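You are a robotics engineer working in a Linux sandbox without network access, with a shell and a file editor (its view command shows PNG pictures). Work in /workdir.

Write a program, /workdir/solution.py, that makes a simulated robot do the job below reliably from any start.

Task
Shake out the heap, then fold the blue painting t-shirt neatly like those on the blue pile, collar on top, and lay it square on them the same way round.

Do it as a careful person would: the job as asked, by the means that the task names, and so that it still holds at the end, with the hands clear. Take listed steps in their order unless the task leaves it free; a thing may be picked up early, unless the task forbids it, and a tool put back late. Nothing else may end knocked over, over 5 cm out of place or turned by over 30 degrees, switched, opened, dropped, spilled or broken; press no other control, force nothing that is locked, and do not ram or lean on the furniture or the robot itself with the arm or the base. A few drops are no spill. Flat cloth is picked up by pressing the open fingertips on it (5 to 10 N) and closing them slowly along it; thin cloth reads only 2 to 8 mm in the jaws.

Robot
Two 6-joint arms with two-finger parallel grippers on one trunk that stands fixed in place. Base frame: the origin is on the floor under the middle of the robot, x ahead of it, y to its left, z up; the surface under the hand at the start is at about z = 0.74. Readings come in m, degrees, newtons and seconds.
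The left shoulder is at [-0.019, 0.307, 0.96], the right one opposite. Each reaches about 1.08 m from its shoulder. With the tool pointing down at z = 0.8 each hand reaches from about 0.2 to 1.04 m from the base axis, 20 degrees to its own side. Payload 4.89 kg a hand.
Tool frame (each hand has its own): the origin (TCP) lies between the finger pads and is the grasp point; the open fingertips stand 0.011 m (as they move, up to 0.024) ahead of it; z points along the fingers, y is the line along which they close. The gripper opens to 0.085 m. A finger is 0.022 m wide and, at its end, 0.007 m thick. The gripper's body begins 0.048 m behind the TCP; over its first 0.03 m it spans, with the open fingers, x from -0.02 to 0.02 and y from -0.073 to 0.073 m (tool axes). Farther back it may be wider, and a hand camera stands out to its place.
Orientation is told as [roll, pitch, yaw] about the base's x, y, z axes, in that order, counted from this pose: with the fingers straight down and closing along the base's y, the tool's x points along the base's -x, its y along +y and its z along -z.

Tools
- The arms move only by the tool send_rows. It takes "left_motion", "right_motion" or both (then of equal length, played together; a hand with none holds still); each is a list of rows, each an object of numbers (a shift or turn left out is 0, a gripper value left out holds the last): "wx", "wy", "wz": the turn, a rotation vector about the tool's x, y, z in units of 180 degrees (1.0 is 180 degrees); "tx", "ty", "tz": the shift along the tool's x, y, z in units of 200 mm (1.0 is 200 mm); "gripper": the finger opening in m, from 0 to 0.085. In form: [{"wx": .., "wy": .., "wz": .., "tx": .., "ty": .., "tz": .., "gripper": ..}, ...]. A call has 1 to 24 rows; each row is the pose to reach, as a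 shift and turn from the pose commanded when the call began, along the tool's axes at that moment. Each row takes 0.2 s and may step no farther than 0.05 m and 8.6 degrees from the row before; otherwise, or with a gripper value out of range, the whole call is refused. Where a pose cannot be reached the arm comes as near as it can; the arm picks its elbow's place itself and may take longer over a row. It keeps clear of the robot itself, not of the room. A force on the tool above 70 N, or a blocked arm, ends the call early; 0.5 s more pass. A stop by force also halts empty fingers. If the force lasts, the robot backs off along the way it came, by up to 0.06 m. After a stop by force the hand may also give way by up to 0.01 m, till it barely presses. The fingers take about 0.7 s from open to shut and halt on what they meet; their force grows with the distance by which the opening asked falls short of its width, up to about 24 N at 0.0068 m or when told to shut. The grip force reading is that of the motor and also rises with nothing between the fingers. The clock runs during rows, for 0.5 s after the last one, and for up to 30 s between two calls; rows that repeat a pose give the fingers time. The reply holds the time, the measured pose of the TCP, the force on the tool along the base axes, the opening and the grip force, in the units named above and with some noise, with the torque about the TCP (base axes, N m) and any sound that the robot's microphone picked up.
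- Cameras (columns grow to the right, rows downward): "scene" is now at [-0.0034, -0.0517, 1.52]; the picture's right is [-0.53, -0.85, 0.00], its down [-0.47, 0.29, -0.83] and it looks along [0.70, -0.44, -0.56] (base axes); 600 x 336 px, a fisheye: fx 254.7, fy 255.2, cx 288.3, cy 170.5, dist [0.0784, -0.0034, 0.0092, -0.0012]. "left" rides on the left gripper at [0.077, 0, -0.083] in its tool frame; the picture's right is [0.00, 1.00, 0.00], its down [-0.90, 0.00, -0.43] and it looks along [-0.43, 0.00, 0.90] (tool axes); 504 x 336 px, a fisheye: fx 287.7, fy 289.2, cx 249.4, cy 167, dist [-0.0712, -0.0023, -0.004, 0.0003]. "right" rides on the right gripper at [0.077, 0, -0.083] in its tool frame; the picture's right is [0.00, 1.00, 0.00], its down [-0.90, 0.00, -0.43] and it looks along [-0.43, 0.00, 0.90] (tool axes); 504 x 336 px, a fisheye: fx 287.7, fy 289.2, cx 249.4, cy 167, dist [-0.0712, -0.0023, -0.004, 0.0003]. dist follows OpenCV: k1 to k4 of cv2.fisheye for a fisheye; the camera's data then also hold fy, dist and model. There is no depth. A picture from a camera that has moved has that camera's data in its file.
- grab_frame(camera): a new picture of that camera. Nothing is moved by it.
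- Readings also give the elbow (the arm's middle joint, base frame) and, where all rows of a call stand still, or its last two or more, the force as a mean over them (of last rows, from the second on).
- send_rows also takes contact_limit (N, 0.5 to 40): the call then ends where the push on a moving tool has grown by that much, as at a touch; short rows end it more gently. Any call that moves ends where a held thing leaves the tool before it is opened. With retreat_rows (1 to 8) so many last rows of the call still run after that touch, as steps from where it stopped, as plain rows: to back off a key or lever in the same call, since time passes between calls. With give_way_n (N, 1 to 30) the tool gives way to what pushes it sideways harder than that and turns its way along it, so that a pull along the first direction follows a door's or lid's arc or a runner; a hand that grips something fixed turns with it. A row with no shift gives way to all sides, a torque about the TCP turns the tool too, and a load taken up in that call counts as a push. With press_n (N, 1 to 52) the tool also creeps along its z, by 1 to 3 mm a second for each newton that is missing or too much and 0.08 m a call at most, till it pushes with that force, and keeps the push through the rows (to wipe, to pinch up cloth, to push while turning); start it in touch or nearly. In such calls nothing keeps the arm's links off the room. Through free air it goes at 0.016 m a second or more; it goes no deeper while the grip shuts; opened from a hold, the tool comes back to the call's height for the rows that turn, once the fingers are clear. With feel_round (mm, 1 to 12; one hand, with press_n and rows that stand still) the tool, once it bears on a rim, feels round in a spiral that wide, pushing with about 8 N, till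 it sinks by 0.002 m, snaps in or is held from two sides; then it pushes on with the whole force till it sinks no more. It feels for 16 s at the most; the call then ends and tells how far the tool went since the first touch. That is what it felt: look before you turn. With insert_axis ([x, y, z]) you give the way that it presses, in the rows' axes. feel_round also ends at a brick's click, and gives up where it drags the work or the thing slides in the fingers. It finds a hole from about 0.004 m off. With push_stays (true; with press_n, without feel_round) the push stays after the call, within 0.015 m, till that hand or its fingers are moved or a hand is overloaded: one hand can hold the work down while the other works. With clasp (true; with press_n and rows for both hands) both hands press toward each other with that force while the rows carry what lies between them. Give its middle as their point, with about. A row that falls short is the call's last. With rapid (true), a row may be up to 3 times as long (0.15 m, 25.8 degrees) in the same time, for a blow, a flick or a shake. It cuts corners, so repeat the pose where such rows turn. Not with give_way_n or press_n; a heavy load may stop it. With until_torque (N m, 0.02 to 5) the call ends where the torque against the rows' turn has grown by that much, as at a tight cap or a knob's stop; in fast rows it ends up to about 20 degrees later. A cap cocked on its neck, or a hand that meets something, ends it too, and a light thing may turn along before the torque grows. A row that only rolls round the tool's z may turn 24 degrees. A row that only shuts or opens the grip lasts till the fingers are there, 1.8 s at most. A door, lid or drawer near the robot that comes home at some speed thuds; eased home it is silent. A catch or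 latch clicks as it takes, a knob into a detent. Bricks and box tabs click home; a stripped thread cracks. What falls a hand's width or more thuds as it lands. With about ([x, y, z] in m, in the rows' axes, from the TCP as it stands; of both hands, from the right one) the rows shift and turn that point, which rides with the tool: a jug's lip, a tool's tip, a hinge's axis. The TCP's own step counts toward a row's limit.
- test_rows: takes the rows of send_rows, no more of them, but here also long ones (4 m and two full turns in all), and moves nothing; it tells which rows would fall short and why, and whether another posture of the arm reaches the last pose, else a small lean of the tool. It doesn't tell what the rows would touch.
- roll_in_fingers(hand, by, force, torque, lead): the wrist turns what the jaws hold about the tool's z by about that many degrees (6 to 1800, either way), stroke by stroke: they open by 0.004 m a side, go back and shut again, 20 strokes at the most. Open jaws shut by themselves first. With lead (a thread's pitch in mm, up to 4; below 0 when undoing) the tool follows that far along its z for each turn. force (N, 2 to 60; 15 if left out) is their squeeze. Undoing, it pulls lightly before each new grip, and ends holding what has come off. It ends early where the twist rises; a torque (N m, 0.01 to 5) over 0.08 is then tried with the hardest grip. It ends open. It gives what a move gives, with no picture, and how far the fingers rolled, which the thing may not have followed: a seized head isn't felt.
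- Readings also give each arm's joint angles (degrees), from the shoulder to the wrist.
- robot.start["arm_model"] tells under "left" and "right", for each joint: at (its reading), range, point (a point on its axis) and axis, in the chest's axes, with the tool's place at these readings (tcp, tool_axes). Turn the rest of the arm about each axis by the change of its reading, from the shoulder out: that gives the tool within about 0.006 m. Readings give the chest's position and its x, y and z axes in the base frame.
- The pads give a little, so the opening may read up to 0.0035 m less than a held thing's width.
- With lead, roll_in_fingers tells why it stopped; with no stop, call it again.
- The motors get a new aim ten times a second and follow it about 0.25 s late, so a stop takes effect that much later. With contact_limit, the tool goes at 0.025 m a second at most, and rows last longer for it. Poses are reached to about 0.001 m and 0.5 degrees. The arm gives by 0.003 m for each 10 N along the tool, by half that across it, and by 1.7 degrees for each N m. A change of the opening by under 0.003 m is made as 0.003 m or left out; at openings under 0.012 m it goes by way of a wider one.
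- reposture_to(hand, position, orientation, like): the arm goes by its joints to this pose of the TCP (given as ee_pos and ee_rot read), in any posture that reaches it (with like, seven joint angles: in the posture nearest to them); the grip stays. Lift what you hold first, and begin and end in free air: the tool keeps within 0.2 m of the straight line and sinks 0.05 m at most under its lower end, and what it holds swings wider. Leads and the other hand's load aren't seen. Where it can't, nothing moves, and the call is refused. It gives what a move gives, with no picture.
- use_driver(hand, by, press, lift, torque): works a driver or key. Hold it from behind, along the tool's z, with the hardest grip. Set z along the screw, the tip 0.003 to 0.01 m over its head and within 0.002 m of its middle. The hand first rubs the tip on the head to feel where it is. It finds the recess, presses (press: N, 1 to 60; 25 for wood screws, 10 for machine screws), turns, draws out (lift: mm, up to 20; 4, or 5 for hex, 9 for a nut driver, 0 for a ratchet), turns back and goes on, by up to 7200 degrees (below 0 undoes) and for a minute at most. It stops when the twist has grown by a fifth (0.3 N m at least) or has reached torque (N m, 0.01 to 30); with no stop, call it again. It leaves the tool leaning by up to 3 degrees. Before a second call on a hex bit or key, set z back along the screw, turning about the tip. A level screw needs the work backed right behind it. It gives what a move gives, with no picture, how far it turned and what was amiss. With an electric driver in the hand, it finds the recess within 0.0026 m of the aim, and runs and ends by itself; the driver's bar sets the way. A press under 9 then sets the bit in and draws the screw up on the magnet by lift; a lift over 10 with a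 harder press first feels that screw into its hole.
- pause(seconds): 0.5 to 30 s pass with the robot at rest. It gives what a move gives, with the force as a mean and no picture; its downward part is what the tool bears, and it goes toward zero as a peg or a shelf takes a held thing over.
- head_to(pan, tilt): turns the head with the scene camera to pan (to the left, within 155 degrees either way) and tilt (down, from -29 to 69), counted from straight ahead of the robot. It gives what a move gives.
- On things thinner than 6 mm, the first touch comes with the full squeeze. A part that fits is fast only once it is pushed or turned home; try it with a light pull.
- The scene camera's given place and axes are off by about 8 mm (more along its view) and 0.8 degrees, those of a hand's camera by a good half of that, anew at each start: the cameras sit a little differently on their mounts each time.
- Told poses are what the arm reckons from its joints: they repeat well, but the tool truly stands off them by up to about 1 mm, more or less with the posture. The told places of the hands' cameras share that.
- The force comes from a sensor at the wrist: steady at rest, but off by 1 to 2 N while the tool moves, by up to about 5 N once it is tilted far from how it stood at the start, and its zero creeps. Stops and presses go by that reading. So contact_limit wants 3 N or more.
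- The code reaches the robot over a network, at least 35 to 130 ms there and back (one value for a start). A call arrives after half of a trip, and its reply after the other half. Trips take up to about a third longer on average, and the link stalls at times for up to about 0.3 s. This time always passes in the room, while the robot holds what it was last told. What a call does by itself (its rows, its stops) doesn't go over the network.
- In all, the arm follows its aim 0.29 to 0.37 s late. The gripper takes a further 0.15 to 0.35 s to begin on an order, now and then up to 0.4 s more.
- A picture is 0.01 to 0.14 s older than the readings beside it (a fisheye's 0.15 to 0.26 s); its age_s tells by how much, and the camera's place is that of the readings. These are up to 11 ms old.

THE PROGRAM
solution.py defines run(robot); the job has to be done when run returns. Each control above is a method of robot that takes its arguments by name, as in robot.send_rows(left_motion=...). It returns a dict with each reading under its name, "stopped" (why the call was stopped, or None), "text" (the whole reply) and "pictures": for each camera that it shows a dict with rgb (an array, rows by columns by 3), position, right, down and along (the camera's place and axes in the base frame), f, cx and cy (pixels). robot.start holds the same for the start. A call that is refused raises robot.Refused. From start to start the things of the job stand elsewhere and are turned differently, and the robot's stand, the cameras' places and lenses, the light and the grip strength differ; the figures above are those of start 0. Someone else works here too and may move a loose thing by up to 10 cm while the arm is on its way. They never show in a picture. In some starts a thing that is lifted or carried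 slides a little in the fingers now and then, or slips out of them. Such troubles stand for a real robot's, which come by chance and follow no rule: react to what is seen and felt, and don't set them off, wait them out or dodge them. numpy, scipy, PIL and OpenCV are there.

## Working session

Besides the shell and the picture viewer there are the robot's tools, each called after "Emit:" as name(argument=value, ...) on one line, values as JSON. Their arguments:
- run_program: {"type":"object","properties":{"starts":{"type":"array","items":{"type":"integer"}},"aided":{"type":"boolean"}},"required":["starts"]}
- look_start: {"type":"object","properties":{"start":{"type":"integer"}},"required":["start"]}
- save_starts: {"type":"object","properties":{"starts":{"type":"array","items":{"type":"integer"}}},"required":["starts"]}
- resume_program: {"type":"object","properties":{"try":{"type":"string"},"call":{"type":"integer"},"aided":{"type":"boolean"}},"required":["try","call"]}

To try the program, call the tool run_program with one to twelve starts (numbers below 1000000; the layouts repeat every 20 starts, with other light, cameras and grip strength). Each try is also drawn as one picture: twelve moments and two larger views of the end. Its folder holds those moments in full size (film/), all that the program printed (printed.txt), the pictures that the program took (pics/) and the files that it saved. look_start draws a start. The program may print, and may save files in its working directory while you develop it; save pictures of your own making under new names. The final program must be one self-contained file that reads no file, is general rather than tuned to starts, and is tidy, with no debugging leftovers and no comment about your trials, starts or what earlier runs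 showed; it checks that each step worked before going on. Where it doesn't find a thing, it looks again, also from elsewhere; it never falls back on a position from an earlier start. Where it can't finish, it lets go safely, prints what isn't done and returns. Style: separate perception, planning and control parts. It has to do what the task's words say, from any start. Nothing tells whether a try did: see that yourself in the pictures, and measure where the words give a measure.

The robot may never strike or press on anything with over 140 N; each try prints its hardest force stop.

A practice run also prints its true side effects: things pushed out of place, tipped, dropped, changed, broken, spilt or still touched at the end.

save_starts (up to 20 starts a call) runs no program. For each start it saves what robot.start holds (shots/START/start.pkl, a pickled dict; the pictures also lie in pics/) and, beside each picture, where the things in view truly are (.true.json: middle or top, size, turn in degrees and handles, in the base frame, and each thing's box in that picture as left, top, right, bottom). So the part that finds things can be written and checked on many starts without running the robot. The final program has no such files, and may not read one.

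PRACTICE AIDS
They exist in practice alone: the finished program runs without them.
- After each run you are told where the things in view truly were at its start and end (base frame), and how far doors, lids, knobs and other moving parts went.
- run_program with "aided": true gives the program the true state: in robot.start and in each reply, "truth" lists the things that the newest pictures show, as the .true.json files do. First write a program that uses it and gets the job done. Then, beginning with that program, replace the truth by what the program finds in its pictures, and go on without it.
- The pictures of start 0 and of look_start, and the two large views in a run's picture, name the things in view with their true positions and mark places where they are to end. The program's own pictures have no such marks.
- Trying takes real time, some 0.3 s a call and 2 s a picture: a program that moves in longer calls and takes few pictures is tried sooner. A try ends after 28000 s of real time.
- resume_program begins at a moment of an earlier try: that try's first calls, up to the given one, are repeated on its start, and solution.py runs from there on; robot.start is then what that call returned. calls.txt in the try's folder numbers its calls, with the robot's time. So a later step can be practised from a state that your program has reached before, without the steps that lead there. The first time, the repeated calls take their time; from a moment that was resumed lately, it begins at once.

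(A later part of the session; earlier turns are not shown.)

```bash
cd /workdir && ls && ls runs | tail -30 && ls runs/024_start500 runs/024_start500/pics && wc -l solution.py
```

```text
__pycache__
am.py
build.sh
cal.py
dg.sh
dig.py
e.py
e20.py
e21.py
e22.py
e23.py
e24.py
e25.py
e26.py
e27.py
e28.py
ed.py
ev.py
feat.py
geo.py
hd.py
ident.py
ins.py
kin.py
logs.py
m.py
m2.py
m3.py
m4.py
mock.py
old
ov.py
oview.py
pics
pk.py
pl.py
pl2.py
pm.py
prog
pv.py
rs.py
runs
rv.py
sag.py
sheet.py
shots
sl.py
solution.py
src
st.py
start0
t1.py
t2.py
tips.py
tri.py
v1.py
view
022_start413
022_start414
022_start416
022_start417
022_start418
022_start419
023_start0
023_start1
023_start10
023_start11
023_start2
023_start3
023_start4
023_start5
023_start6
023_start7
023_start8
023_start9
024_start500
024_start501
024_start503
024_start506
024_start507
024_start510
024_start512
024_start515
024_start524
024_start533
024_start536
024_start539
runs/024_start500:
calls.txt
film
film.png
pics
printed.txt
solution.py

runs/024_start500/pics:
000_left.json
000_left.png
000_right.json
000_right.png
000_scene.json
000_scene.png
002_right.json
002_right.png
012_right.json
012_right.png
014_right.json
014_right.png
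016_right.json
016_right.png
019_right.json
019_right.png
021_right.json
021_right.png
023_right.json
023_right.png
026_right.json
026_right.png
054_right.json
054_right.png
057_right.json
057_right.png
075_right.json
075_right.png
083_right.json
083_right.png
100_right.json
100_right.png
117_right.json
117_right.png
119_right.json
119_right.png
121_right.json
121_right.png
128_right.json
128_right.png
138_right.json
138_right.png
147_right.json
147_right.png
156_right.json
156_right.png
158_right.json
158_right.png
170_right.json
170_right.png
181_right.json
181_right.png
1379 solution.py
```

```bash
cd /workdir && sed -n 1,330p solution.py
```

```text
"""Shakes out a heaped t-shirt, folds it and lays it on the pile of its like.

Lengths are in metres and angles in degrees. Places on the table are (x, y) in
the base frame, and heights count from the table top.
"""
from contextlib import suppress
from dataclasses import dataclass

import cv2
import numpy as np
from scipy import ndimage, optimize
from scipy.spatial.transform import Rotation

TABLE_Z = 0.74
HANDS = ("left", "right")

# The cut of the shirt, lying flat.
BODY_WIDTH = 0.315
FULL_LENGTH = 0.43
LONGEST = 0.52
PRINT_BAND = (0.19, 0.25)
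COLLAR_POINT = 0.052
CUFF_OUT, CUFF_DOWN = 0.246, 0.105


class Setback(Exception):
    """A step did not come off; the scene has to be looked at afresh."""


class Lost(Exception):
    """The job cannot be finished."""


def unit(heading):
    return np.array([np.cos(np.radians(heading)), np.sin(np.radians(heading))])


def heading_of(vector):
    return float(np.degrees(np.arctan2(vector[1], vector[0])))


def wrap(angle, centre=0.0, period=360.0):
    return (angle - centre + period / 2) % period - period / 2 + centre


class Frame:
    """Axes on the table: v runs along the heading, u to the left of it."""

    def __init__(self, origin, heading):
        self.origin = np.asarray(origin, float)
        self.heading = float(heading)
        self.u, self.v = unit(heading + 90), unit(heading)

    def at(self, u, v):
        return self.origin + np.multiply.outer(u, self.u) + np.multiply.outer(v, self.v)

    def local(self, place):
        offset = np.asarray(place) - self.origin
        return offset @ self.u, offset @ self.v

    def grid(self, us, vs):
        """Places for a map with a row for each v and a column for each u."""
        return self.at(*np.meshgrid(us, vs))

    def mirror(self, place):
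        u, v = self.local(place)
        return self.at(-u, v)

    def moved(self, u, v, turn=0.0):
        return Frame(self.at(u, v), self.heading + turn)


# ---------------------------------------------------------------- perception

CELL = 0.002
CHART_X = np.arange(0.2, 1.04, CELL)
CHART_Y = np.arange(-1.0, 0.22, CELL)
CHART = Frame((0, 0), 0).grid(CHART_Y, CHART_X)
CLOTH_HEIGHT = 0.004
PACKAGE_THICKNESS = 0.025
ROUNDED_EDGES = np.array([0.012, 0.014])


class Camera:
    """A hand camera's picture; mount corrects its told place and axes."""

    def __init__(self, picture, mount=np.zeros(6)):
        self.picture = picture
        axes = np.column_stack([picture[name] for name in ("right", "down", "along")])
        self.position = picture["position"] + axes @ mount[:3]
        self.axes = axes @ Rotation.from_rotvec(mount[3:]).as_matrix()

    def project(self, places, height):
        """Pixels of places at a height, and whether they are in plain view."""
        picture = self.picture
        level = np.broadcast_to(TABLE_Z + height, np.shape(places)[:-1])
        rays = (np.concatenate([places, level[..., None]], -1) - self.position) @ self.axes
        x, y, z = np.moveaxis(rays, -1, 0)
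        radius = np.maximum(np.hypot(x, y), 1e-9)
        angle = np.arctan2(radius, z)
        scale = angle * np.polyval([*picture["dist"][::-1], 1], angle ** 2) / radius
        column = picture["f"] * x * scale + picture["cx"]
        row = picture["fy"] * y * scale + picture["cy"]
        rows, columns = picture["rgb"].shape[:2]
        framed = (angle < 1.1) & (column > 1) & (column < columns - 2) & (row > 1) & (row < rows - 2)
        behind_fingers = (y > 0.13 * z) & (np.abs(x) > 0.3 * z)
        return np.stack([column, row], -1), framed & ~behind_fingers

    def colours(self, places, height):
        pixels, seen = self.project(places, height)
        rgb = cv2.remap(self.picture["rgb"], pixels.astype(np.float32), None, cv2.INTER_CUBIC)
        return rgb.astype(np.float32), seen


def is_blue(rgb):
    red, green, blue = np.moveaxis(cv2.GaussianBlur(rgb, (0, 0), 0.8), -1, 0)
    return (blue - red > 0.035 * (blue + red + 20)) & (blue - green > 0.005 * (blue + green + 20))


def disc(radius):
    size = 2 * round(radius / CELL) + 1
    return cv2.getStructuringElement(cv2.MORPH_ELLIPSE, (size, size))


def chart_cells(places):
    return ((places[..., ::-1] - [CHART_Y[0], CHART_X[0]]) / CELL).astype(np.float32)


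class Patch:
    """A connected piece of blue cloth, as a map of the table."""

    def __init__(self, camera, mask, blue, seen):
        self.camera, self.mask = camera, mask
        self.printed = ndimage.binary_erosion(mask, iterations=2) & ~blue
        self.area = mask.sum() * CELL ** 2
        self.centre = CHART[mask].mean(0)
        self.whole = not (ndimage.binary_dilation(mask, iterations=3) & ~seen).any()
        contours, _ = cv2.findContours(mask.astype(np.uint8), cv2.RETR_EXTERNAL, cv2.CHAIN_APPROX_NONE)
        cells = max(contours, key=len)[:, 0]
        self.outline = CHART[cells[:, 1], cells[:, 0]]

    def covers(self, places):
        return cv2.remap(self.mask.astype(np.float32), chart_cells(places), None, cv2.INTER_LINEAR) > 0.5


def find_patches(camera, height=CLOTH_HEIGHT, ignore=None):
    """The sizeable pieces of blue cloth in a picture, largest first."""
    rgb, seen = camera.colours(CHART, height)
    blue = is_blue(rgb) & seen
    if ignore is not None:
        blue &= ~ignore
    mask = cv2.morphologyEx(blue.astype(np.uint8), cv2.MORPH_CLOSE, disc(0.006))
    mask = ndimage.binary_fill_holes(mask).astype(np.uint8)
    labels, _ = ndimage.label(cv2.morphologyEx(mask, cv2.MORPH_OPEN, disc(0.004)))
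    areas = np.bincount(labels.ravel())[1:] * CELL ** 2
    return [Patch(camera, labels == k + 1, blue, seen) for k in np.argsort(-areas) if areas[k] > 0.008]


def calibrate(pictures, mark, felt_height):
    """The camera's mount, from views of a print whose height has been felt."""
    search = np.arange(-0.09, 0.09, 0.001)
    grid = Frame(mark, 0).grid(search, search)
    mount, height = np.zeros(6), felt_height
    spots = [(90 + across, 90 + along) for across, along in ((-35, -10), (35, -10), (0, 20))]
    for _ in range(2):
        cameras = [Camera(picture, mount) for picture in pictures]
        maps = [cv2.GaussianBlur(camera.colours(grid, height)[0], (0, 0), 1.5) for camera in cameras]
        sightings = []
        for spot, (column, row) in enumerate(spots):
            pattern = maps[0][row - 22:row + 23, column - 22:column + 23]
            for picture, camera, chart in zip(pictures, cameras, maps):
                score = cv2.matchTemplate(chart, pattern, cv2.TM_CCOEFF_NORMED)
                if score.max() > 0.8:
                    top, left = peak(score) + 22
                    place = mark + search[0] + 0.001 * np.array([top, left])
                    sightings.append((picture, spot, camera.project(place, height)[0]))
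        if len(sightings) < 2 * len(pictures):
            return None

        def misses(guess):
            errors = [Camera(picture, guess[:6]).project(guess[7 + 2 * spot:9 + 2 * spot], guess[6])[0] - pixel
                      for picture, spot, pixel in sightings]
            priors = (guess[:7] - [0, 0, 0, 0, 0, 0, felt_height]) / ([0.004] * 3 + [0.007] * 3 + [0.0015])
            return np.concatenate([np.ravel(errors) / 0.6, priors])

        start = np.concatenate([mount, [height], *(grid[row, column] for column, row in spots)])
        fit = optimize.least_squares(misses, start, loss="soft_l1", x_scale=0.01)
        mount, height = fit.x[:6], fit.x[6]
    return mount if np.median(np.abs(fit.fun[:-7])) < 2 else None


def peak(score):
    """Row and column of a map's highest point, to a fraction of a cell."""
    row, column = np.unravel_index(np.argmax(score), score.shape)
    padded = np.pad(score, 1, mode="edge")[row:row + 3, column:column + 3]
    shifts = [(line[2] - line[0]) / (2 * (2 * line[1] - line[0] - line[2]) + 1e-9)
              for line in (padded[:, 1], padded[1])]
    return np.array([row, column]) + shifts


@dataclass
class Folded:
    """A folded shirt or a pile of them; its frame heads from the middle to the collar."""
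    frame: Frame
    width: float
    length: float
    height: float
    fill: float

    @property
    def size(self):
        """Width and length with the rounded edges, which lie in shade under the top."""
        return [self.width, self.length] + ROUNDED_EDGES

    def corners(self, margin=0.0):
        u, v = self.width / 2 + margin, self.length / 2 + margin
        return self.frame.at(np.array([u, u, -u, -u]), np.array([v, -v, -v, v]))

    def silhouette(self, camera):
        """The part of the table's map that it takes up or hides."""
        foot = self.corners(0.012)
        above = camera.position[2] - TABLE_Z
        top = camera.position[:2] + (foot - camera.position[:2]) * above / (above - self.height)
        hull = cv2.convexHull(chart_cells(np.vstack([foot, top])).round().astype(np.int32))
        return cv2.fillConvexPoly(np.zeros(CHART.shape[:2], np.uint8), hull, 1) > 0


def measure_folded(patch, heading, height):
    """The rectangle of a folded shirt whose collar lies roughly toward a heading."""
    centre, _, angle = cv2.minAreaRect(patch.outline.astype(np.float32))
    frame = Frame(centre, wrap(angle, heading, 90))
    for _ in range(2):
        edges = Edges(patch, frame)
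        frame = frame.moved(*edges.midline(-0.08, 0.05))
    edges = Edges(patch, frame)
    left, right = edges.sides(-0.08, 0.05)
    near, far = np.nanpercentile(edges.near, 2), np.nanpercentile(edges.far, 98)
    width, length = left - right, far - near
    return Folded(frame.moved(0, (near + far) / 2), width, length, height, patch.area / (width * length))


class Edges:
    """How far a patch reaches in a frame: left and right at each v, near and far at each u."""

    def __init__(self, patch, frame):
        self.us, self.vs = np.arange(-0.3, 0.3, CELL), np.arange(-0.2, 0.55, CELL)
        mask = patch.covers(frame.grid(self.us, self.vs))
        self.right, self.left = self.ends(mask, self.us)
        self.near, self.far = self.ends(mask.T, self.vs)

    @staticmethod
    def ends(mask, places):
        low, high = places[mask.argmax(1)], places[::-1][mask[:, ::-1].argmax(1)]
        return np.where(mask.any(1), [low - CELL / 2, high + CELL / 2], np.nan)

    def line(self, side, start, end):
        """Offset at v = 0 and slope of one side between two values of v."""
        use = (self.vs > start) & (self.vs < end) & np.isfinite(side)
        if use.sum() < 10:
            raise Setback("the cloth has no edge where one should be")
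        vs, us = self.vs[use], side[use]
        half = len(vs) // 2
        slope = np.median((us[half:2 * half] - us[:half]) / (vs[half:2 * half] - vs[:half]))
        return np.median(us - slope * vs), slope

    def midline(self, start, end):
        """The shift and turn that put the frame midway between the sides."""
        offset, slope = np.mean([self.line(side, start, end) for side in (self.left, self.right)], 0)
        return offset, 0.0, np.degrees(np.arctan(slope))

    def sides(self, start, end):
        use = (self.vs > start) & (self.vs < end)
        return np.nanmedian(self.left[use]), np.nanmedian(self.right[use])

    def middle(self, end, half_width):
        return np.nanmedian(end[np.abs(self.us) < half_width])

    def top_at(self, u):
        return np.interp(u, self.us, np.nan_to_num(self.far, nan=self.vs[0]))

    def neck(self):
        """The (u, v) between the two points of the collar, which stand out from the far edge."""
        middles, around = np.arange(-0.06, 0.06, 0.001), np.linspace(-0.008, 0.008, 9)
        points = np.mean([self.top_at(middles[:, None] + side * COLLAR_POINT + around) for side in (1, -1)], 0)
        best = points.mean(1).argmax()
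        return np.array([middles[best], points[best].max()])


def find_hem(patch, width, headings):
    """Frame at the middle of a straight hem of that width with straight sides, and how well it fits."""
    cell, band = 0.004, 0.016
    us = np.arange(-round((width / 2 + band) / cell), round((width / 2 + band) / cell) + 1) * cell
    vs = np.arange(-band, 0.18, cell)
    depth = np.minimum(width / 2 - np.abs(us)[None], vs[:, None])
    pattern = (np.sign(depth) * (np.abs(depth) > 0.006) * (depth < band + 0.001)).astype(np.float32)
    pattern /= np.abs(pattern).sum()
    span = np.arange(-0.36, 0.36, cell)
    best, best_frame = -1.0, None
    for heading in headings:
        frame = Frame(patch.centre, heading)
        cloth = patch.covers(frame.grid(span, span)).astype(np.float32) * 2 - 1
        score = cv2.matchTemplate(cloth, pattern, cv2.TM_CCORR)
        if score.max() > best:
            row, column = np.unravel_index(np.argmax(score), score.shape)
            best, best_frame = score.max(), frame.moved(span[column] - us[0], span[row] - vs[0])
    return best_frame, best


class Laid:
    """A shirt lying with its hem straight; its frame heads from the middle of the hem to the collar."""

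    def __init__(self, patch, frame):
        for _ in range(2):
            frame = frame.moved(*Edges(patch, frame).midline(0.03, 0.2))
        edges = Edges(patch, frame)
        self.patch, self.frame = patch, frame.moved(0, edges.middle(edges.near, 0.07))
        self.edges = edges = Edges(patch, self.frame)
        self.width = np.subtract(*edges.sides(0.03, 0.2))
        self.length = edges.top_at(np.linspace(-0.09, 0.09, 91)).max()
        u, v = self.frame.local(CHART[patch.printed])
        self.face_up = np.sum((np.abs(u) < 0.09) & (v > PRINT_BAND[0]) & (v < PRINT_BAND[1])) > 30
        self.u, self.v = self.frame.local(patch.outline)
        self.neck = edges.neck()
        self.lies_open = (self.length > FULL_LENGTH - 0.04
                          and all(self.shoulder_sag(side, 0.09) < 0.03 for side in (1, -1)))

    def lies_at(self, frame):
        return (np.linalg.norm(self.frame.origin - frame.origin) < 0.035
                and abs(wrap(self.frame.heading - frame.heading)) < 9)
```

```bash
cd /workdir && sed -n 330,760p solution.py
```

```text
    def hem_at(self, u):
        return np.interp(u, self.edges.us, self.edges.near)

    def extreme(self, score, allowed):
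        """The (u, v) of the outline where a score is highest."""
        if not allowed.any():
            raise Setback("a part of the shirt is not where it should be")
        score = np.where(allowed, score, -np.inf)
        top = score > score.max() - 0.003
        return np.array([self.u[top].mean(), self.v[top].mean()])

    def hem_corner(self, side):
        return self.extreme(side * self.u - self.v, self.v < 0.1)

    def hem_ends(self):
        return [self.frame.at(*self.hem_corner(side)) for side in (1, -1)]

    def sleeve_tip(self, side):
        return self.extreme(side * self.u + 0.3 * self.v, self.v > 0.2)

    def shoulder_sag(self, side, out):
        """How far the top edge, that far out from the neck, falls short of that of a flat shirt."""
        drop = np.interp(out, [COLLAR_POINT, 0.15, CUFF_OUT], [0.0, 0.043, CUFF_DOWN - 0.005])
        return self.neck[1] - drop - self.edges.top_at(self.neck[0] + side * out)

    def sleeve_is_flat(self, side, leeway):
        """Whether a sleeve lies out flat, with its cuff and its shoulder turned in by no more than that."""
        reach = CUFF_OUT - 1.2 * leeway
        return (side * (self.sleeve_tip(side)[0] - self.neck[0]) > reach
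                and np.abs(self.shoulder_sag(side, np.linspace(0.08, reach - 0.018, 13))).max() < leeway)

    def shoulder_is_bunched(self, side):
        return self.shoulder_sag(side, np.linspace(0.08, 0.12, 5)).max() > 0.026

    def crease(self, side):
        """The u of a folded side at the hem and at the neck, or None if that side is not straight."""
        edge, vs = self.edges.left if side > 0 else self.edges.right, self.edges.vs
        offset, slope = self.edges.line(edge, 0.03, self.length - 0.07)
        bulge = side * (edge - offset - slope * vs)[(vs > 0.02) & (vs < self.length - 0.055)]
        straight = -0.024 < bulge.min() and bulge.max() < 0.016
        return np.array([offset, offset + slope * self.neck[1]]) if straight else None

    def is_neat_strip(self):
        left, right = self.crease(1), self.crease(-1)
        return (left is not None and right is not None and abs(self.neck[0]) < 0.026
                and np.abs(left - right - self.width).max() < 0.026)


def find_laid(patch, width, headings=range(0, 360, 3)):
    """The shirt, if it lies with a straight hem of about that width and its collar toward one of the headings."""
    frame, fit = max((find_hem(patch, width + more, headings) for more in (0, -0.015, 0.015)), key=lambda hem: hem[1])
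    shirt = Laid(patch, frame) if fit > 0.8 else None
    return shirt if shirt is not None and abs(shirt.width - width) < 0.03 else None


def stitch_contrast(patch, start, end):
    """How plainly a line of stitches follows the outline between two of its corners, counterclockwise."""
    frame, half = Frame((start + end) / 2, heading_of(end - start) + 90), np.linalg.norm(end - start) / 2
    us, vs = np.arange(0.02 - half, half - 0.02, CELL), np.arange(-0.03, 0.03, 0.001)
    cloth = patch.covers(frame.grid(us, vs))
    if not cloth[-8].all():
        return 0.0
    edge = np.polyval(np.polyfit(us, vs[cloth.argmax(0)], 4), us)
    places = frame.at(*np.broadcast_arrays(us, edge + np.arange(0.003, 0.021, 0.001)[:, None]))
    shade = ndimage.gaussian_filter(np.log(patch.camera.colours(places, 0.006)[0].sum(-1) + 1), (1, 4))
    dips = np.minimum(shade[:-8], shade[8:]) - shade[4:-4]
    return np.median(dips.max(0))


def find_hem_edge(patch):
    """The two ends of a hem that makes up one side of a crumpled shirt's outline, or None."""
    hull = cv2.convexHull(patch.outline.astype(np.float32))
    corners = cv2.approxPolyDP(hull, 0.03, True)[:, 0].astype(float)
    sides = [side for side in zip(corners, np.roll(corners, -1, 0)) if 0.16 < np.linalg.norm(side[0] - side[1]) < 0.34]
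    best = max(sides, key=lambda side: stitch_contrast(patch, *side), default=None)
    return best if best is not None and stitch_contrast(patch, *best) > 0.028 else None


class Draped:
    """The upper half of a strip that hangs off the pile; its frame lies between the collar's points."""

    def __init__(self, patch, pile):
        frame = pile.frame.moved(0, -pile.length / 2, 180)
        for _ in range(2):
            end = np.nan_to_num(Edges(patch, frame).far, nan=-1).max()
            frame = frame.moved(0, end)
            frame = frame.moved(*Edges(patch, frame).midline(-0.15, -0.05))
        self.frame = frame
        self.sides = Edges(patch, frame).sides(-0.06, -0.04)
        u, v = pile.frame.local(frame.origin)
        self.in_line = (abs(u) < 0.045 and abs(v + 1.5 * pile.length + 0.012) < 0.045
                        and abs(wrap(frame.heading - pile.frame.heading - 180)) < 12
                        and abs(np.subtract(*self.sides) - pile.width) < 0.035)


def follow_print(before, folded, after, near, height):
    """Where a folded shirt seen in one picture lies in a later one, judged by its print."""
    us, vs = np.arange(-0.07, 0.071, CELL), np.arange(-0.085, 0.001, CELL)
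    pattern = before.colours(folded.frame.grid(us, vs), folded.height)[0]
    reach = 0.06
    span_u = np.arange(us[0] - reach, us[-1] + reach, CELL)
    span_v = np.arange(vs[0] - reach, vs[-1] + reach, CELL)
    best, best_frame = -1.0, None
    for turn in range(-20, 21, 2):
        turned = near.moved(0, 0, turn)
        score = cv2.matchTemplate(after.colours(turned.grid(span_u, span_v), height)[0], pattern, cv2.TM_CCOEFF_NORMED)
        if score.max() > best:
            row, column = peak(score) * CELL - reach
            best, best_frame = score.max(), turned.moved(column, row)
    return best_frame if best > 0.5 else None


def faults_on_pile(before, pile, after):
    """What is amiss with the shirt on top of the pile, from pictures without it and with it."""
    placed = follow_print(before, pile, after, pile.frame, pile.height + PACKAGE_THICKNESS)
    patches = find_patches(after, pile.height + 0.8 * PACKAGE_THICKNESS)
    if placed is None or not patches:
        return ["it does not lie front up on the pile"]
    package = measure_folded(patches[0], pile.frame.heading, pile.height + PACKAGE_THICKNESS)
    overhang = np.abs(pile.frame.local(patches[0].outline)).max(1) - pile.size / 2
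    loose_end = np.abs(package.frame.local(patches[0].outline)[0]).max() - package.width / 2
    checks = {"it is off the middle of the pile": np.abs(pile.frame.local(placed.origin)).max() > 0.024,
              "it lies askew": abs(placed.heading - pile.frame.heading) > 7,
              "it is too large": ([package.width, package.length] - pile.size).max() > 0.028 or overhang.max() > 0.027,
              "a part of it sticks out": loose_end > 0.017,
              "it is not square": package.fill < 0.84}
    return [fault for fault, found in checks.items() if found]


# ------------------------------------------------------------------ planning
#
# A spot is (x, y, height, yaw, lean x, lean y) of a hand's closed fingertips:
# they close along the heading yaw + 90 and point off the vertical by the lean.
# Tracks give each hand a list of spots, to be passed in step.

# The arms, and the furniture that they keep off.
ARM_BASES = {"left": np.array([0.06, 0.42]), "right": np.array([0.06, -0.42])}
SIDES = {"left": 1, "right": -1}
SHOULDER_Z = 0.96
ARM_OFFSET = 0.134
WRIST_LINK = 0.1
TIP_TO_WRIST = 0.266
TCP_TO_TIP = 0.024
MAX_STRETCH = 0.8
MAX_ROLL = 168
MAX_PINCH_LEAN = 28
ABREAST = 66  # heading from the right hand to the left one that leaves the arms most room
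POINTING_DOWN = np.diag([-1.0, 1.0, -1.0])
SHELF_X, SHELF_Z = 0.72, 1.21
TABLE_FRONT, TABLE_LEFT = 0.325, 0.115

# Where both hands reach what each step needs: the left hand's places for shaking
# and at the ends of the strokes that lay the shirt out, and the hem for the folds.
WORK_PLACE = np.array([0.56, -0.45])
SHAKE_PLACE = np.array([0.55, -0.3])
LAY_ENDS = {"any": Frame((0.72, -0.3), 0), "away": Frame((0.768, -0.29), 3), "toward": Frame((0.36, -0.355), 188)}
DANGLE_END = Frame((0.5, -0.83), -90)
PUT_DOWN_END = Frame((0.62, -0.37), 0)
SIDE_FOLD_FRAME = Frame((0.525, -0.32), -82)
DRAPE_FRAME = Frame((0.755, -0.38), 182)

# How far the shirt hangs down when it is held by its sleeves and by its hem.
HEAP_DROP = 0.3
FULL_DROP = FULL_LENGTH + 0.01

# Allowances for the cloth that a rounded fold takes up; for the sides, at the hem and at the neck.
SIDE_FOLD_SLACK = {-1: np.array([0.011, 0.02]), 1: np.array([0.005, 0.021])}
HALF_FOLD_SLACK = 0.014
LAST_FOLD_SLACK = 0.011
ROLL_BACK = 0.012

# The grips on the sleeves, on the strip's hem and on its shoulders.
SLEEVE_GRIP = 0.15
SLEEVE_STRETCH = 0.008
HEM_INSET = 0.022
HEM_SPLAY = 12
DOUBLED_AT = 0.37
CORNER_SKEW = 20
CORNER_BACK = 0.042
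CORNER_JAWS = 0.036
CORNER_LEAN = 4
CORNER_SPREAD = 0.005
FINAL_ROLL = 175
FINAL_SPLAY = 45


def spot(place, height, closing, lean=(0.0, 0.0)):
    return np.array([*place, height, closing - 90, *lean], float)


def raised(spots, height):
    return spots + np.array([0, 0, height, 0, 0, 0])


def outward(hand, place):
    """Heading of the plane in which the arm bends when its wrist is over a place."""
    offset = place[:2] - ARM_BASES[hand]
    skew = np.arcsin(ARM_OFFSET / max(np.linalg.norm(offset), 1.1 * ARM_OFFSET))
    return heading_of(offset) + SIDES[hand] * np.degrees(skew)


def lean_rotation(lean):
    return Rotation.from_rotvec(np.radians(lean) @ np.array([[0, -1, 0], [1, 0, 0]]))


def lean_to_reach(hand, tip, lean, direction, limit):
    """The lean, grown toward a direction just enough to let the arm reach a point and stay off the shelf."""
    leans = lean + np.outer(np.arange(0.0, 70.0, 0.25), direction)
    along = lean_rotation(leans).apply([0, 0, -1])
    wrist = tip - TIP_TO_WRIST * along
    out = np.sqrt(np.maximum(np.sum((wrist[:, :2] - ARM_BASES[hand]) ** 2, 1) - ARM_OFFSET ** 2, 0))
    slant = np.arctan2(along[:, :2] @ unit(outward(hand, tip)), -along[:, 2])
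    stretch = np.hypot(out - WRIST_LINK * np.cos(slant), wrist[:, 2] - SHOULDER_Z - WRIST_LINK * np.sin(slant))
    works = (stretch <= MAX_STRETCH) & ((wrist[:, 0] < SHELF_X) | (wrist[:, 2] < SHELF_Z))
    first = works.argmax()
    return leans[first] if works[first] and (first == 0 or np.linalg.norm(leans[first]) <= limit) else None


def tool_pose(hand, spot):
    """TCP and tool axes for a spot. Near the table the hand leans, if it can, with both fingertips level."""
    tip, height, yaw = np.append(spot[:2], TABLE_Z + spot[2]), spot[2], spot[3]
    out = outward(hand, tip)
    askew = wrap(yaw - out, 0, 180)
    level = np.interp(abs(askew), [55, 75], [1, 0]) * np.interp(height, [0.02, 0.1], [1, 0])
    limit = max(np.interp(height, [0.0, 0.2], [34, 65]), np.linalg.norm(spot[4:]) + 12)
    for share in (level, level / 2, 0):
        lean = lean_to_reach(hand, tip, spot[4:], unit(out + share * askew), limit)
        if lean is not None:
            axes = (lean_rotation(lean) * Rotation.from_euler("z", yaw, degrees=True)).as_matrix() @ POINTING_DOWN
            return tip - TCP_TO_TIP * axes[:, 2] + [0, 0, fingertip_dip(axes)], axes
    raise Setback(f"the {hand} hand does not reach there")


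def spot_at(hand, position, axes):
    """The spot of a hand with this TCP and these tool axes."""
    tip, along = position + TCP_TO_TIP * axes[:, 2], axes[:, 2]
    lean = np.degrees(np.arccos(min(-along[2], 1))) * unit(heading_of(along))
    yaw = heading_of(-lean_rotation(lean).inv().apply(axes[:, 0]))
    roll = wrist_roll(hand, position, axes, yaw)
    return spot(tip[:2], tip[2] - TABLE_Z - fingertip_dip(axes), yaw + 90 + wrap(roll) - roll, lean)


def fingertip_dip(axes):
    """How far the lowest corner of leaning fingertips lies under their middle."""
    return 0.011 * abs(axes[2, 0]) + 0.007 * abs(axes[2, 1])


def level_closing(hand, place, closing):
    """The closing line nearest to a wanted one with which both fingertips can press on a place, or None."""
    for turn in sorted(range(-90, 91, 10), key=abs):
        try:
            _, axes = tool_pose(hand, spot(place, 0.0, closing + turn))
        except Setback:
            continue
        if abs(axes[2, 1]) < 0.05 and -axes[2, 2] > np.cos(np.radians(MAX_PINCH_LEAN)):
            return closing + turn
    return None


def wrist_roll(hand, position, axes, yaw):
    """The angle of the arm's last joint in a pose."""
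    out = outward(hand, position + (TCP_TO_TIP - TIP_TO_WRIST) * axes[:, 2])
    zero = np.cross(axes[:, 2], [*unit(out + 90), 0])
    return wrap(heading_of(-zero @ axes), yaw - out)


def orient(tracks):
    """The tracks with each hand turned by half turns so that its wrist has room and its camera is clear."""
    poses = {hand: [tool_pose(hand, spot) for spot in track] for hand, track in tracks.items()}
    oriented = {}
    for hand, track in tracks.items():
        others = [poses[other] for other in tracks if other != hand]
        wrist_rolls = np.array([wrist_roll(hand, *pose, spot[3]) for pose, spot in zip(poses[hand], track)])
        choices = []
        for half_turns in range(-4, 5):
            option = np.array(track) + [0, 0, 0, 180 * half_turns, 0, 0]
            rolls = np.abs(wrist_rolls + 180 * half_turns)
            if rolls.max() < MAX_ROLL:
                cameras = [position + axes @ [0.09 * (-1) ** half_turns, 0, -0.08] for position, axes in poses[hand]]
                choices.append((camera_risk(cameras, others) + rolls.mean() / 1e4, option))
        if not choices:
            raise Setback(f"the {hand} wrist cannot turn that far")
        oriented[hand] = min(choices, key=lambda choice: choice[0])[1]
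    return oriented


def camera_risk(cameras, other_tracks):
    """By how much a camera comes too near to the table or to the other hand."""
    risks = [TABLE_Z + 0.075 - camera[2] for camera in cameras]
    for track in other_tracks:
        risks += [0.16 - np.linalg.norm(position - 0.08 * axes[:, 2] - camera)
                  for camera, (position, axes) in zip(cameras, track)]
    return max(0.0, *risks)


def corners_of(patch, pile):
    """The corners of a crumpled shirt's outline that lie on the table and clear of the pile."""
    u, v = pile.frame.local(patch.outline)
    off_pile = (np.abs(u) > pile.width / 2 + 0.035) | (np.abs(v) > pile.length / 2 + 0.035)
    outline = patch.outline[off_pile & (patch.outline[:, 0] > TABLE_FRONT)]
    if len(outline) < 3:
        raise Lost("no part of the shirt lies free on the table")
    return cv2.convexHull(outline.astype(np.float32))[:, 0].astype(float)


def foremost(corners, heading):
    return corners[np.argmax(corners @ unit(heading))]


def farthest_pair(corners):
    apart = np.linalg.norm(corners[:, None] - corners[None], axis=-1)
    return corners[list(np.unravel_index(apart.argmax(), apart.shape))]


def trailing_pair(corners, trail):
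    """Two corners of a shirt laid down by two others, chosen so that it opens further: what trailed has fallen open."""
    ends = [foremost(corners, trail + turn) for turn in (50, -50)]
    if abs(np.linalg.norm(ends[0] - ends[1]) - BODY_WIDTH) < 0.05:
        return ends
    lowest = foremost(corners, trail)
    return [lowest, corners[np.linalg.norm(corners - lowest, axis=1).argmax()]]


def inside(patch, corner, depth):
    """A place on the cloth a little in from a corner of its outline."""
    cloth = CHART[patch.mask]
    inward = cloth[np.linalg.norm(cloth - corner, axis=1) < 0.035].mean(0) - corner
    return corner + depth * inward / np.linalg.norm(inward)


def left_first(places):
    return sorted(places, key=lambda place: -place @ unit(ABREAST))


class Hold:
    """Two hands holding the shirt up by two corners, and the stroke that lays it down."""

    def __init__(self, grips, drop, end):
        self.grips = dict(zip(HANDS, left_first(grips)))
        self.drop, self.end = drop, end
        self.line = wrap(end.heading + 90, 90, 180)
        apart = self.grips["left"] - self.grips["right"]
        if abs(wrap(heading_of(apart) - ABREAST)) > 76:
            raise Setback("the arms would be in each other's way")
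        self.span = np.linalg.norm(apart)
        line = wrap(heading_of(apart), self.line)
        closings = {hand: level_closing(hand, grip, line + 90) for hand, grip in self.grips.items()}
        if None in closings.values():
            raise Setback("a corner of the shirt is out of reach")
        self.closings = {hand: closing - line + self.line for hand, closing in closings.items()}
        rest = [self.at(SHAKE_PLACE, drop + 0.05, self.span), *self.stations(self.span)]
        tracks = orient({hand: [spot(grip, 0.002, closings[hand]), *(spots[hand] for spots in rest)]
                         for hand, grip in self.grips.items()})
        self.pinch = {hand: track[0] for hand, track in tracks.items()}
        self.closings = {hand: track[-1][3] + 90 for hand, track in tracks.items()}

    def at(self, place, height, span):
        places = {"left": place, "right": place - span * unit(self.line)}
        return {hand: spot(places[hand], height, self.closings[hand]) for hand in HANDS}

    def middle_when_laid(self, span):
        return self.end.at(0, -self.drop / 2) - span / 2 * unit(self.line)

    def aloft(self, span):
        return self.at(SHAKE_PLACE, self.drop + 0.05, span)

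    def stations(self, span):
        """The stroke: the lower edge touches down on the move, and the rest is drawn out ahead of it."""
        back = 0.95 * (self.drop - 0.04)
        return [self.at(self.end.at(0, -short), height, span)
                for short, height in ((back + 0.035, self.drop + 0.02), (back, self.drop - 0.04), (0.0, 0.018))]

    def lift(self, span):
        return {hand: [raised(self.pinch[hand], 0.12), self.aloft(span)[hand]] for hand in HANDS}

    def stroke(self, span):
        return {hand: [spots[hand] for spots in self.stations(span)] for hand in HANDS}


def plan_hold(patch, corners, bite, drop, end):
    """The hold by two corners of a shirt, or None if the hands cannot take it."""
    try:
        return Hold([inside(patch, corner, bite) for corner in corners], drop, end)
    except Setback:
        return None


def plan_hem_hold(patch, corners, face_up, bite):
    """The hold by the hem's corners that lays the shirt out face down."""
    left, right = left_first(corners)
    top_faces_robot = (patch.centre - right) @ unit(heading_of(left - right) + 90) > 0
    return plan_hold(patch, corners, bite, FULL_DROP, LAY_ENDS["away" if top_faces_robot != face_up else "toward"])


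def plan_dangle(grip, height):
    """Tracks on which the right hand lifts the shirt by one point, and then lays it down in a line."""
    closing = level_closing("right", grip, 90)
    if closing is None:
        raise Lost("the shirt is out of reach")
    start = DANGLE_END.at(0, -LONGEST)
    stops = (grip, height), (grip, height + 0.2), (start, LONGEST + 0.04), (start, LONGEST), (DANGLE_END.origin, 0.02)
    track = orient({"right": [spot(*stop, closing) for stop in stops]})["right"]
    return {"right": track[:3]}, {"right": track[3:]}


def frames_between(start, end, count):
    turn = wrap(end.heading - start.heading)
    return [Frame(start.origin + share * (end.origin - start.origin), start.heading + share * turn)
            for share in np.linspace(0, 1, count)]


def clear_of(pile, frame, half_width):
    """A shirt's frame, shifted to the right as far as its hem needs to pass the pile."""
    near, right = pile.corners(0.015).min(0)
    hem = frame.at(np.linspace(-half_width, half_width, 9), 0.0)
    excess = np.minimum(hem[:, 1] - right, hem[:, 0] - near + 0.02).max()
    return Frame(frame.origin - [0, max(excess, 0)], frame.heading)


def leading_side(frames, v):
    """The side toward which a shirt's cross section at v moves as it passes through these frames."""
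    drift = sum((second.at(0, v) - first.at(0, v)) @ first.u for first, second in zip(frames, frames[1:]))
    return 1 if drift > 0 else -1


def plan_slide(shirt, goal, pile):
    """Tracks for two hands pressing on the shirt's leading corners to move it to another frame."""
    count = 3 + round(abs(wrap(goal.heading - shirt.frame.heading)) / 6)
    middles = frames_between(*(frame.moved(0, FULL_LENGTH / 2) for frame in (shirt.frame, goal)), count)
    hems = [middle.moved(0, -FULL_LENGTH / 2) for middle in middles[1:]]
```

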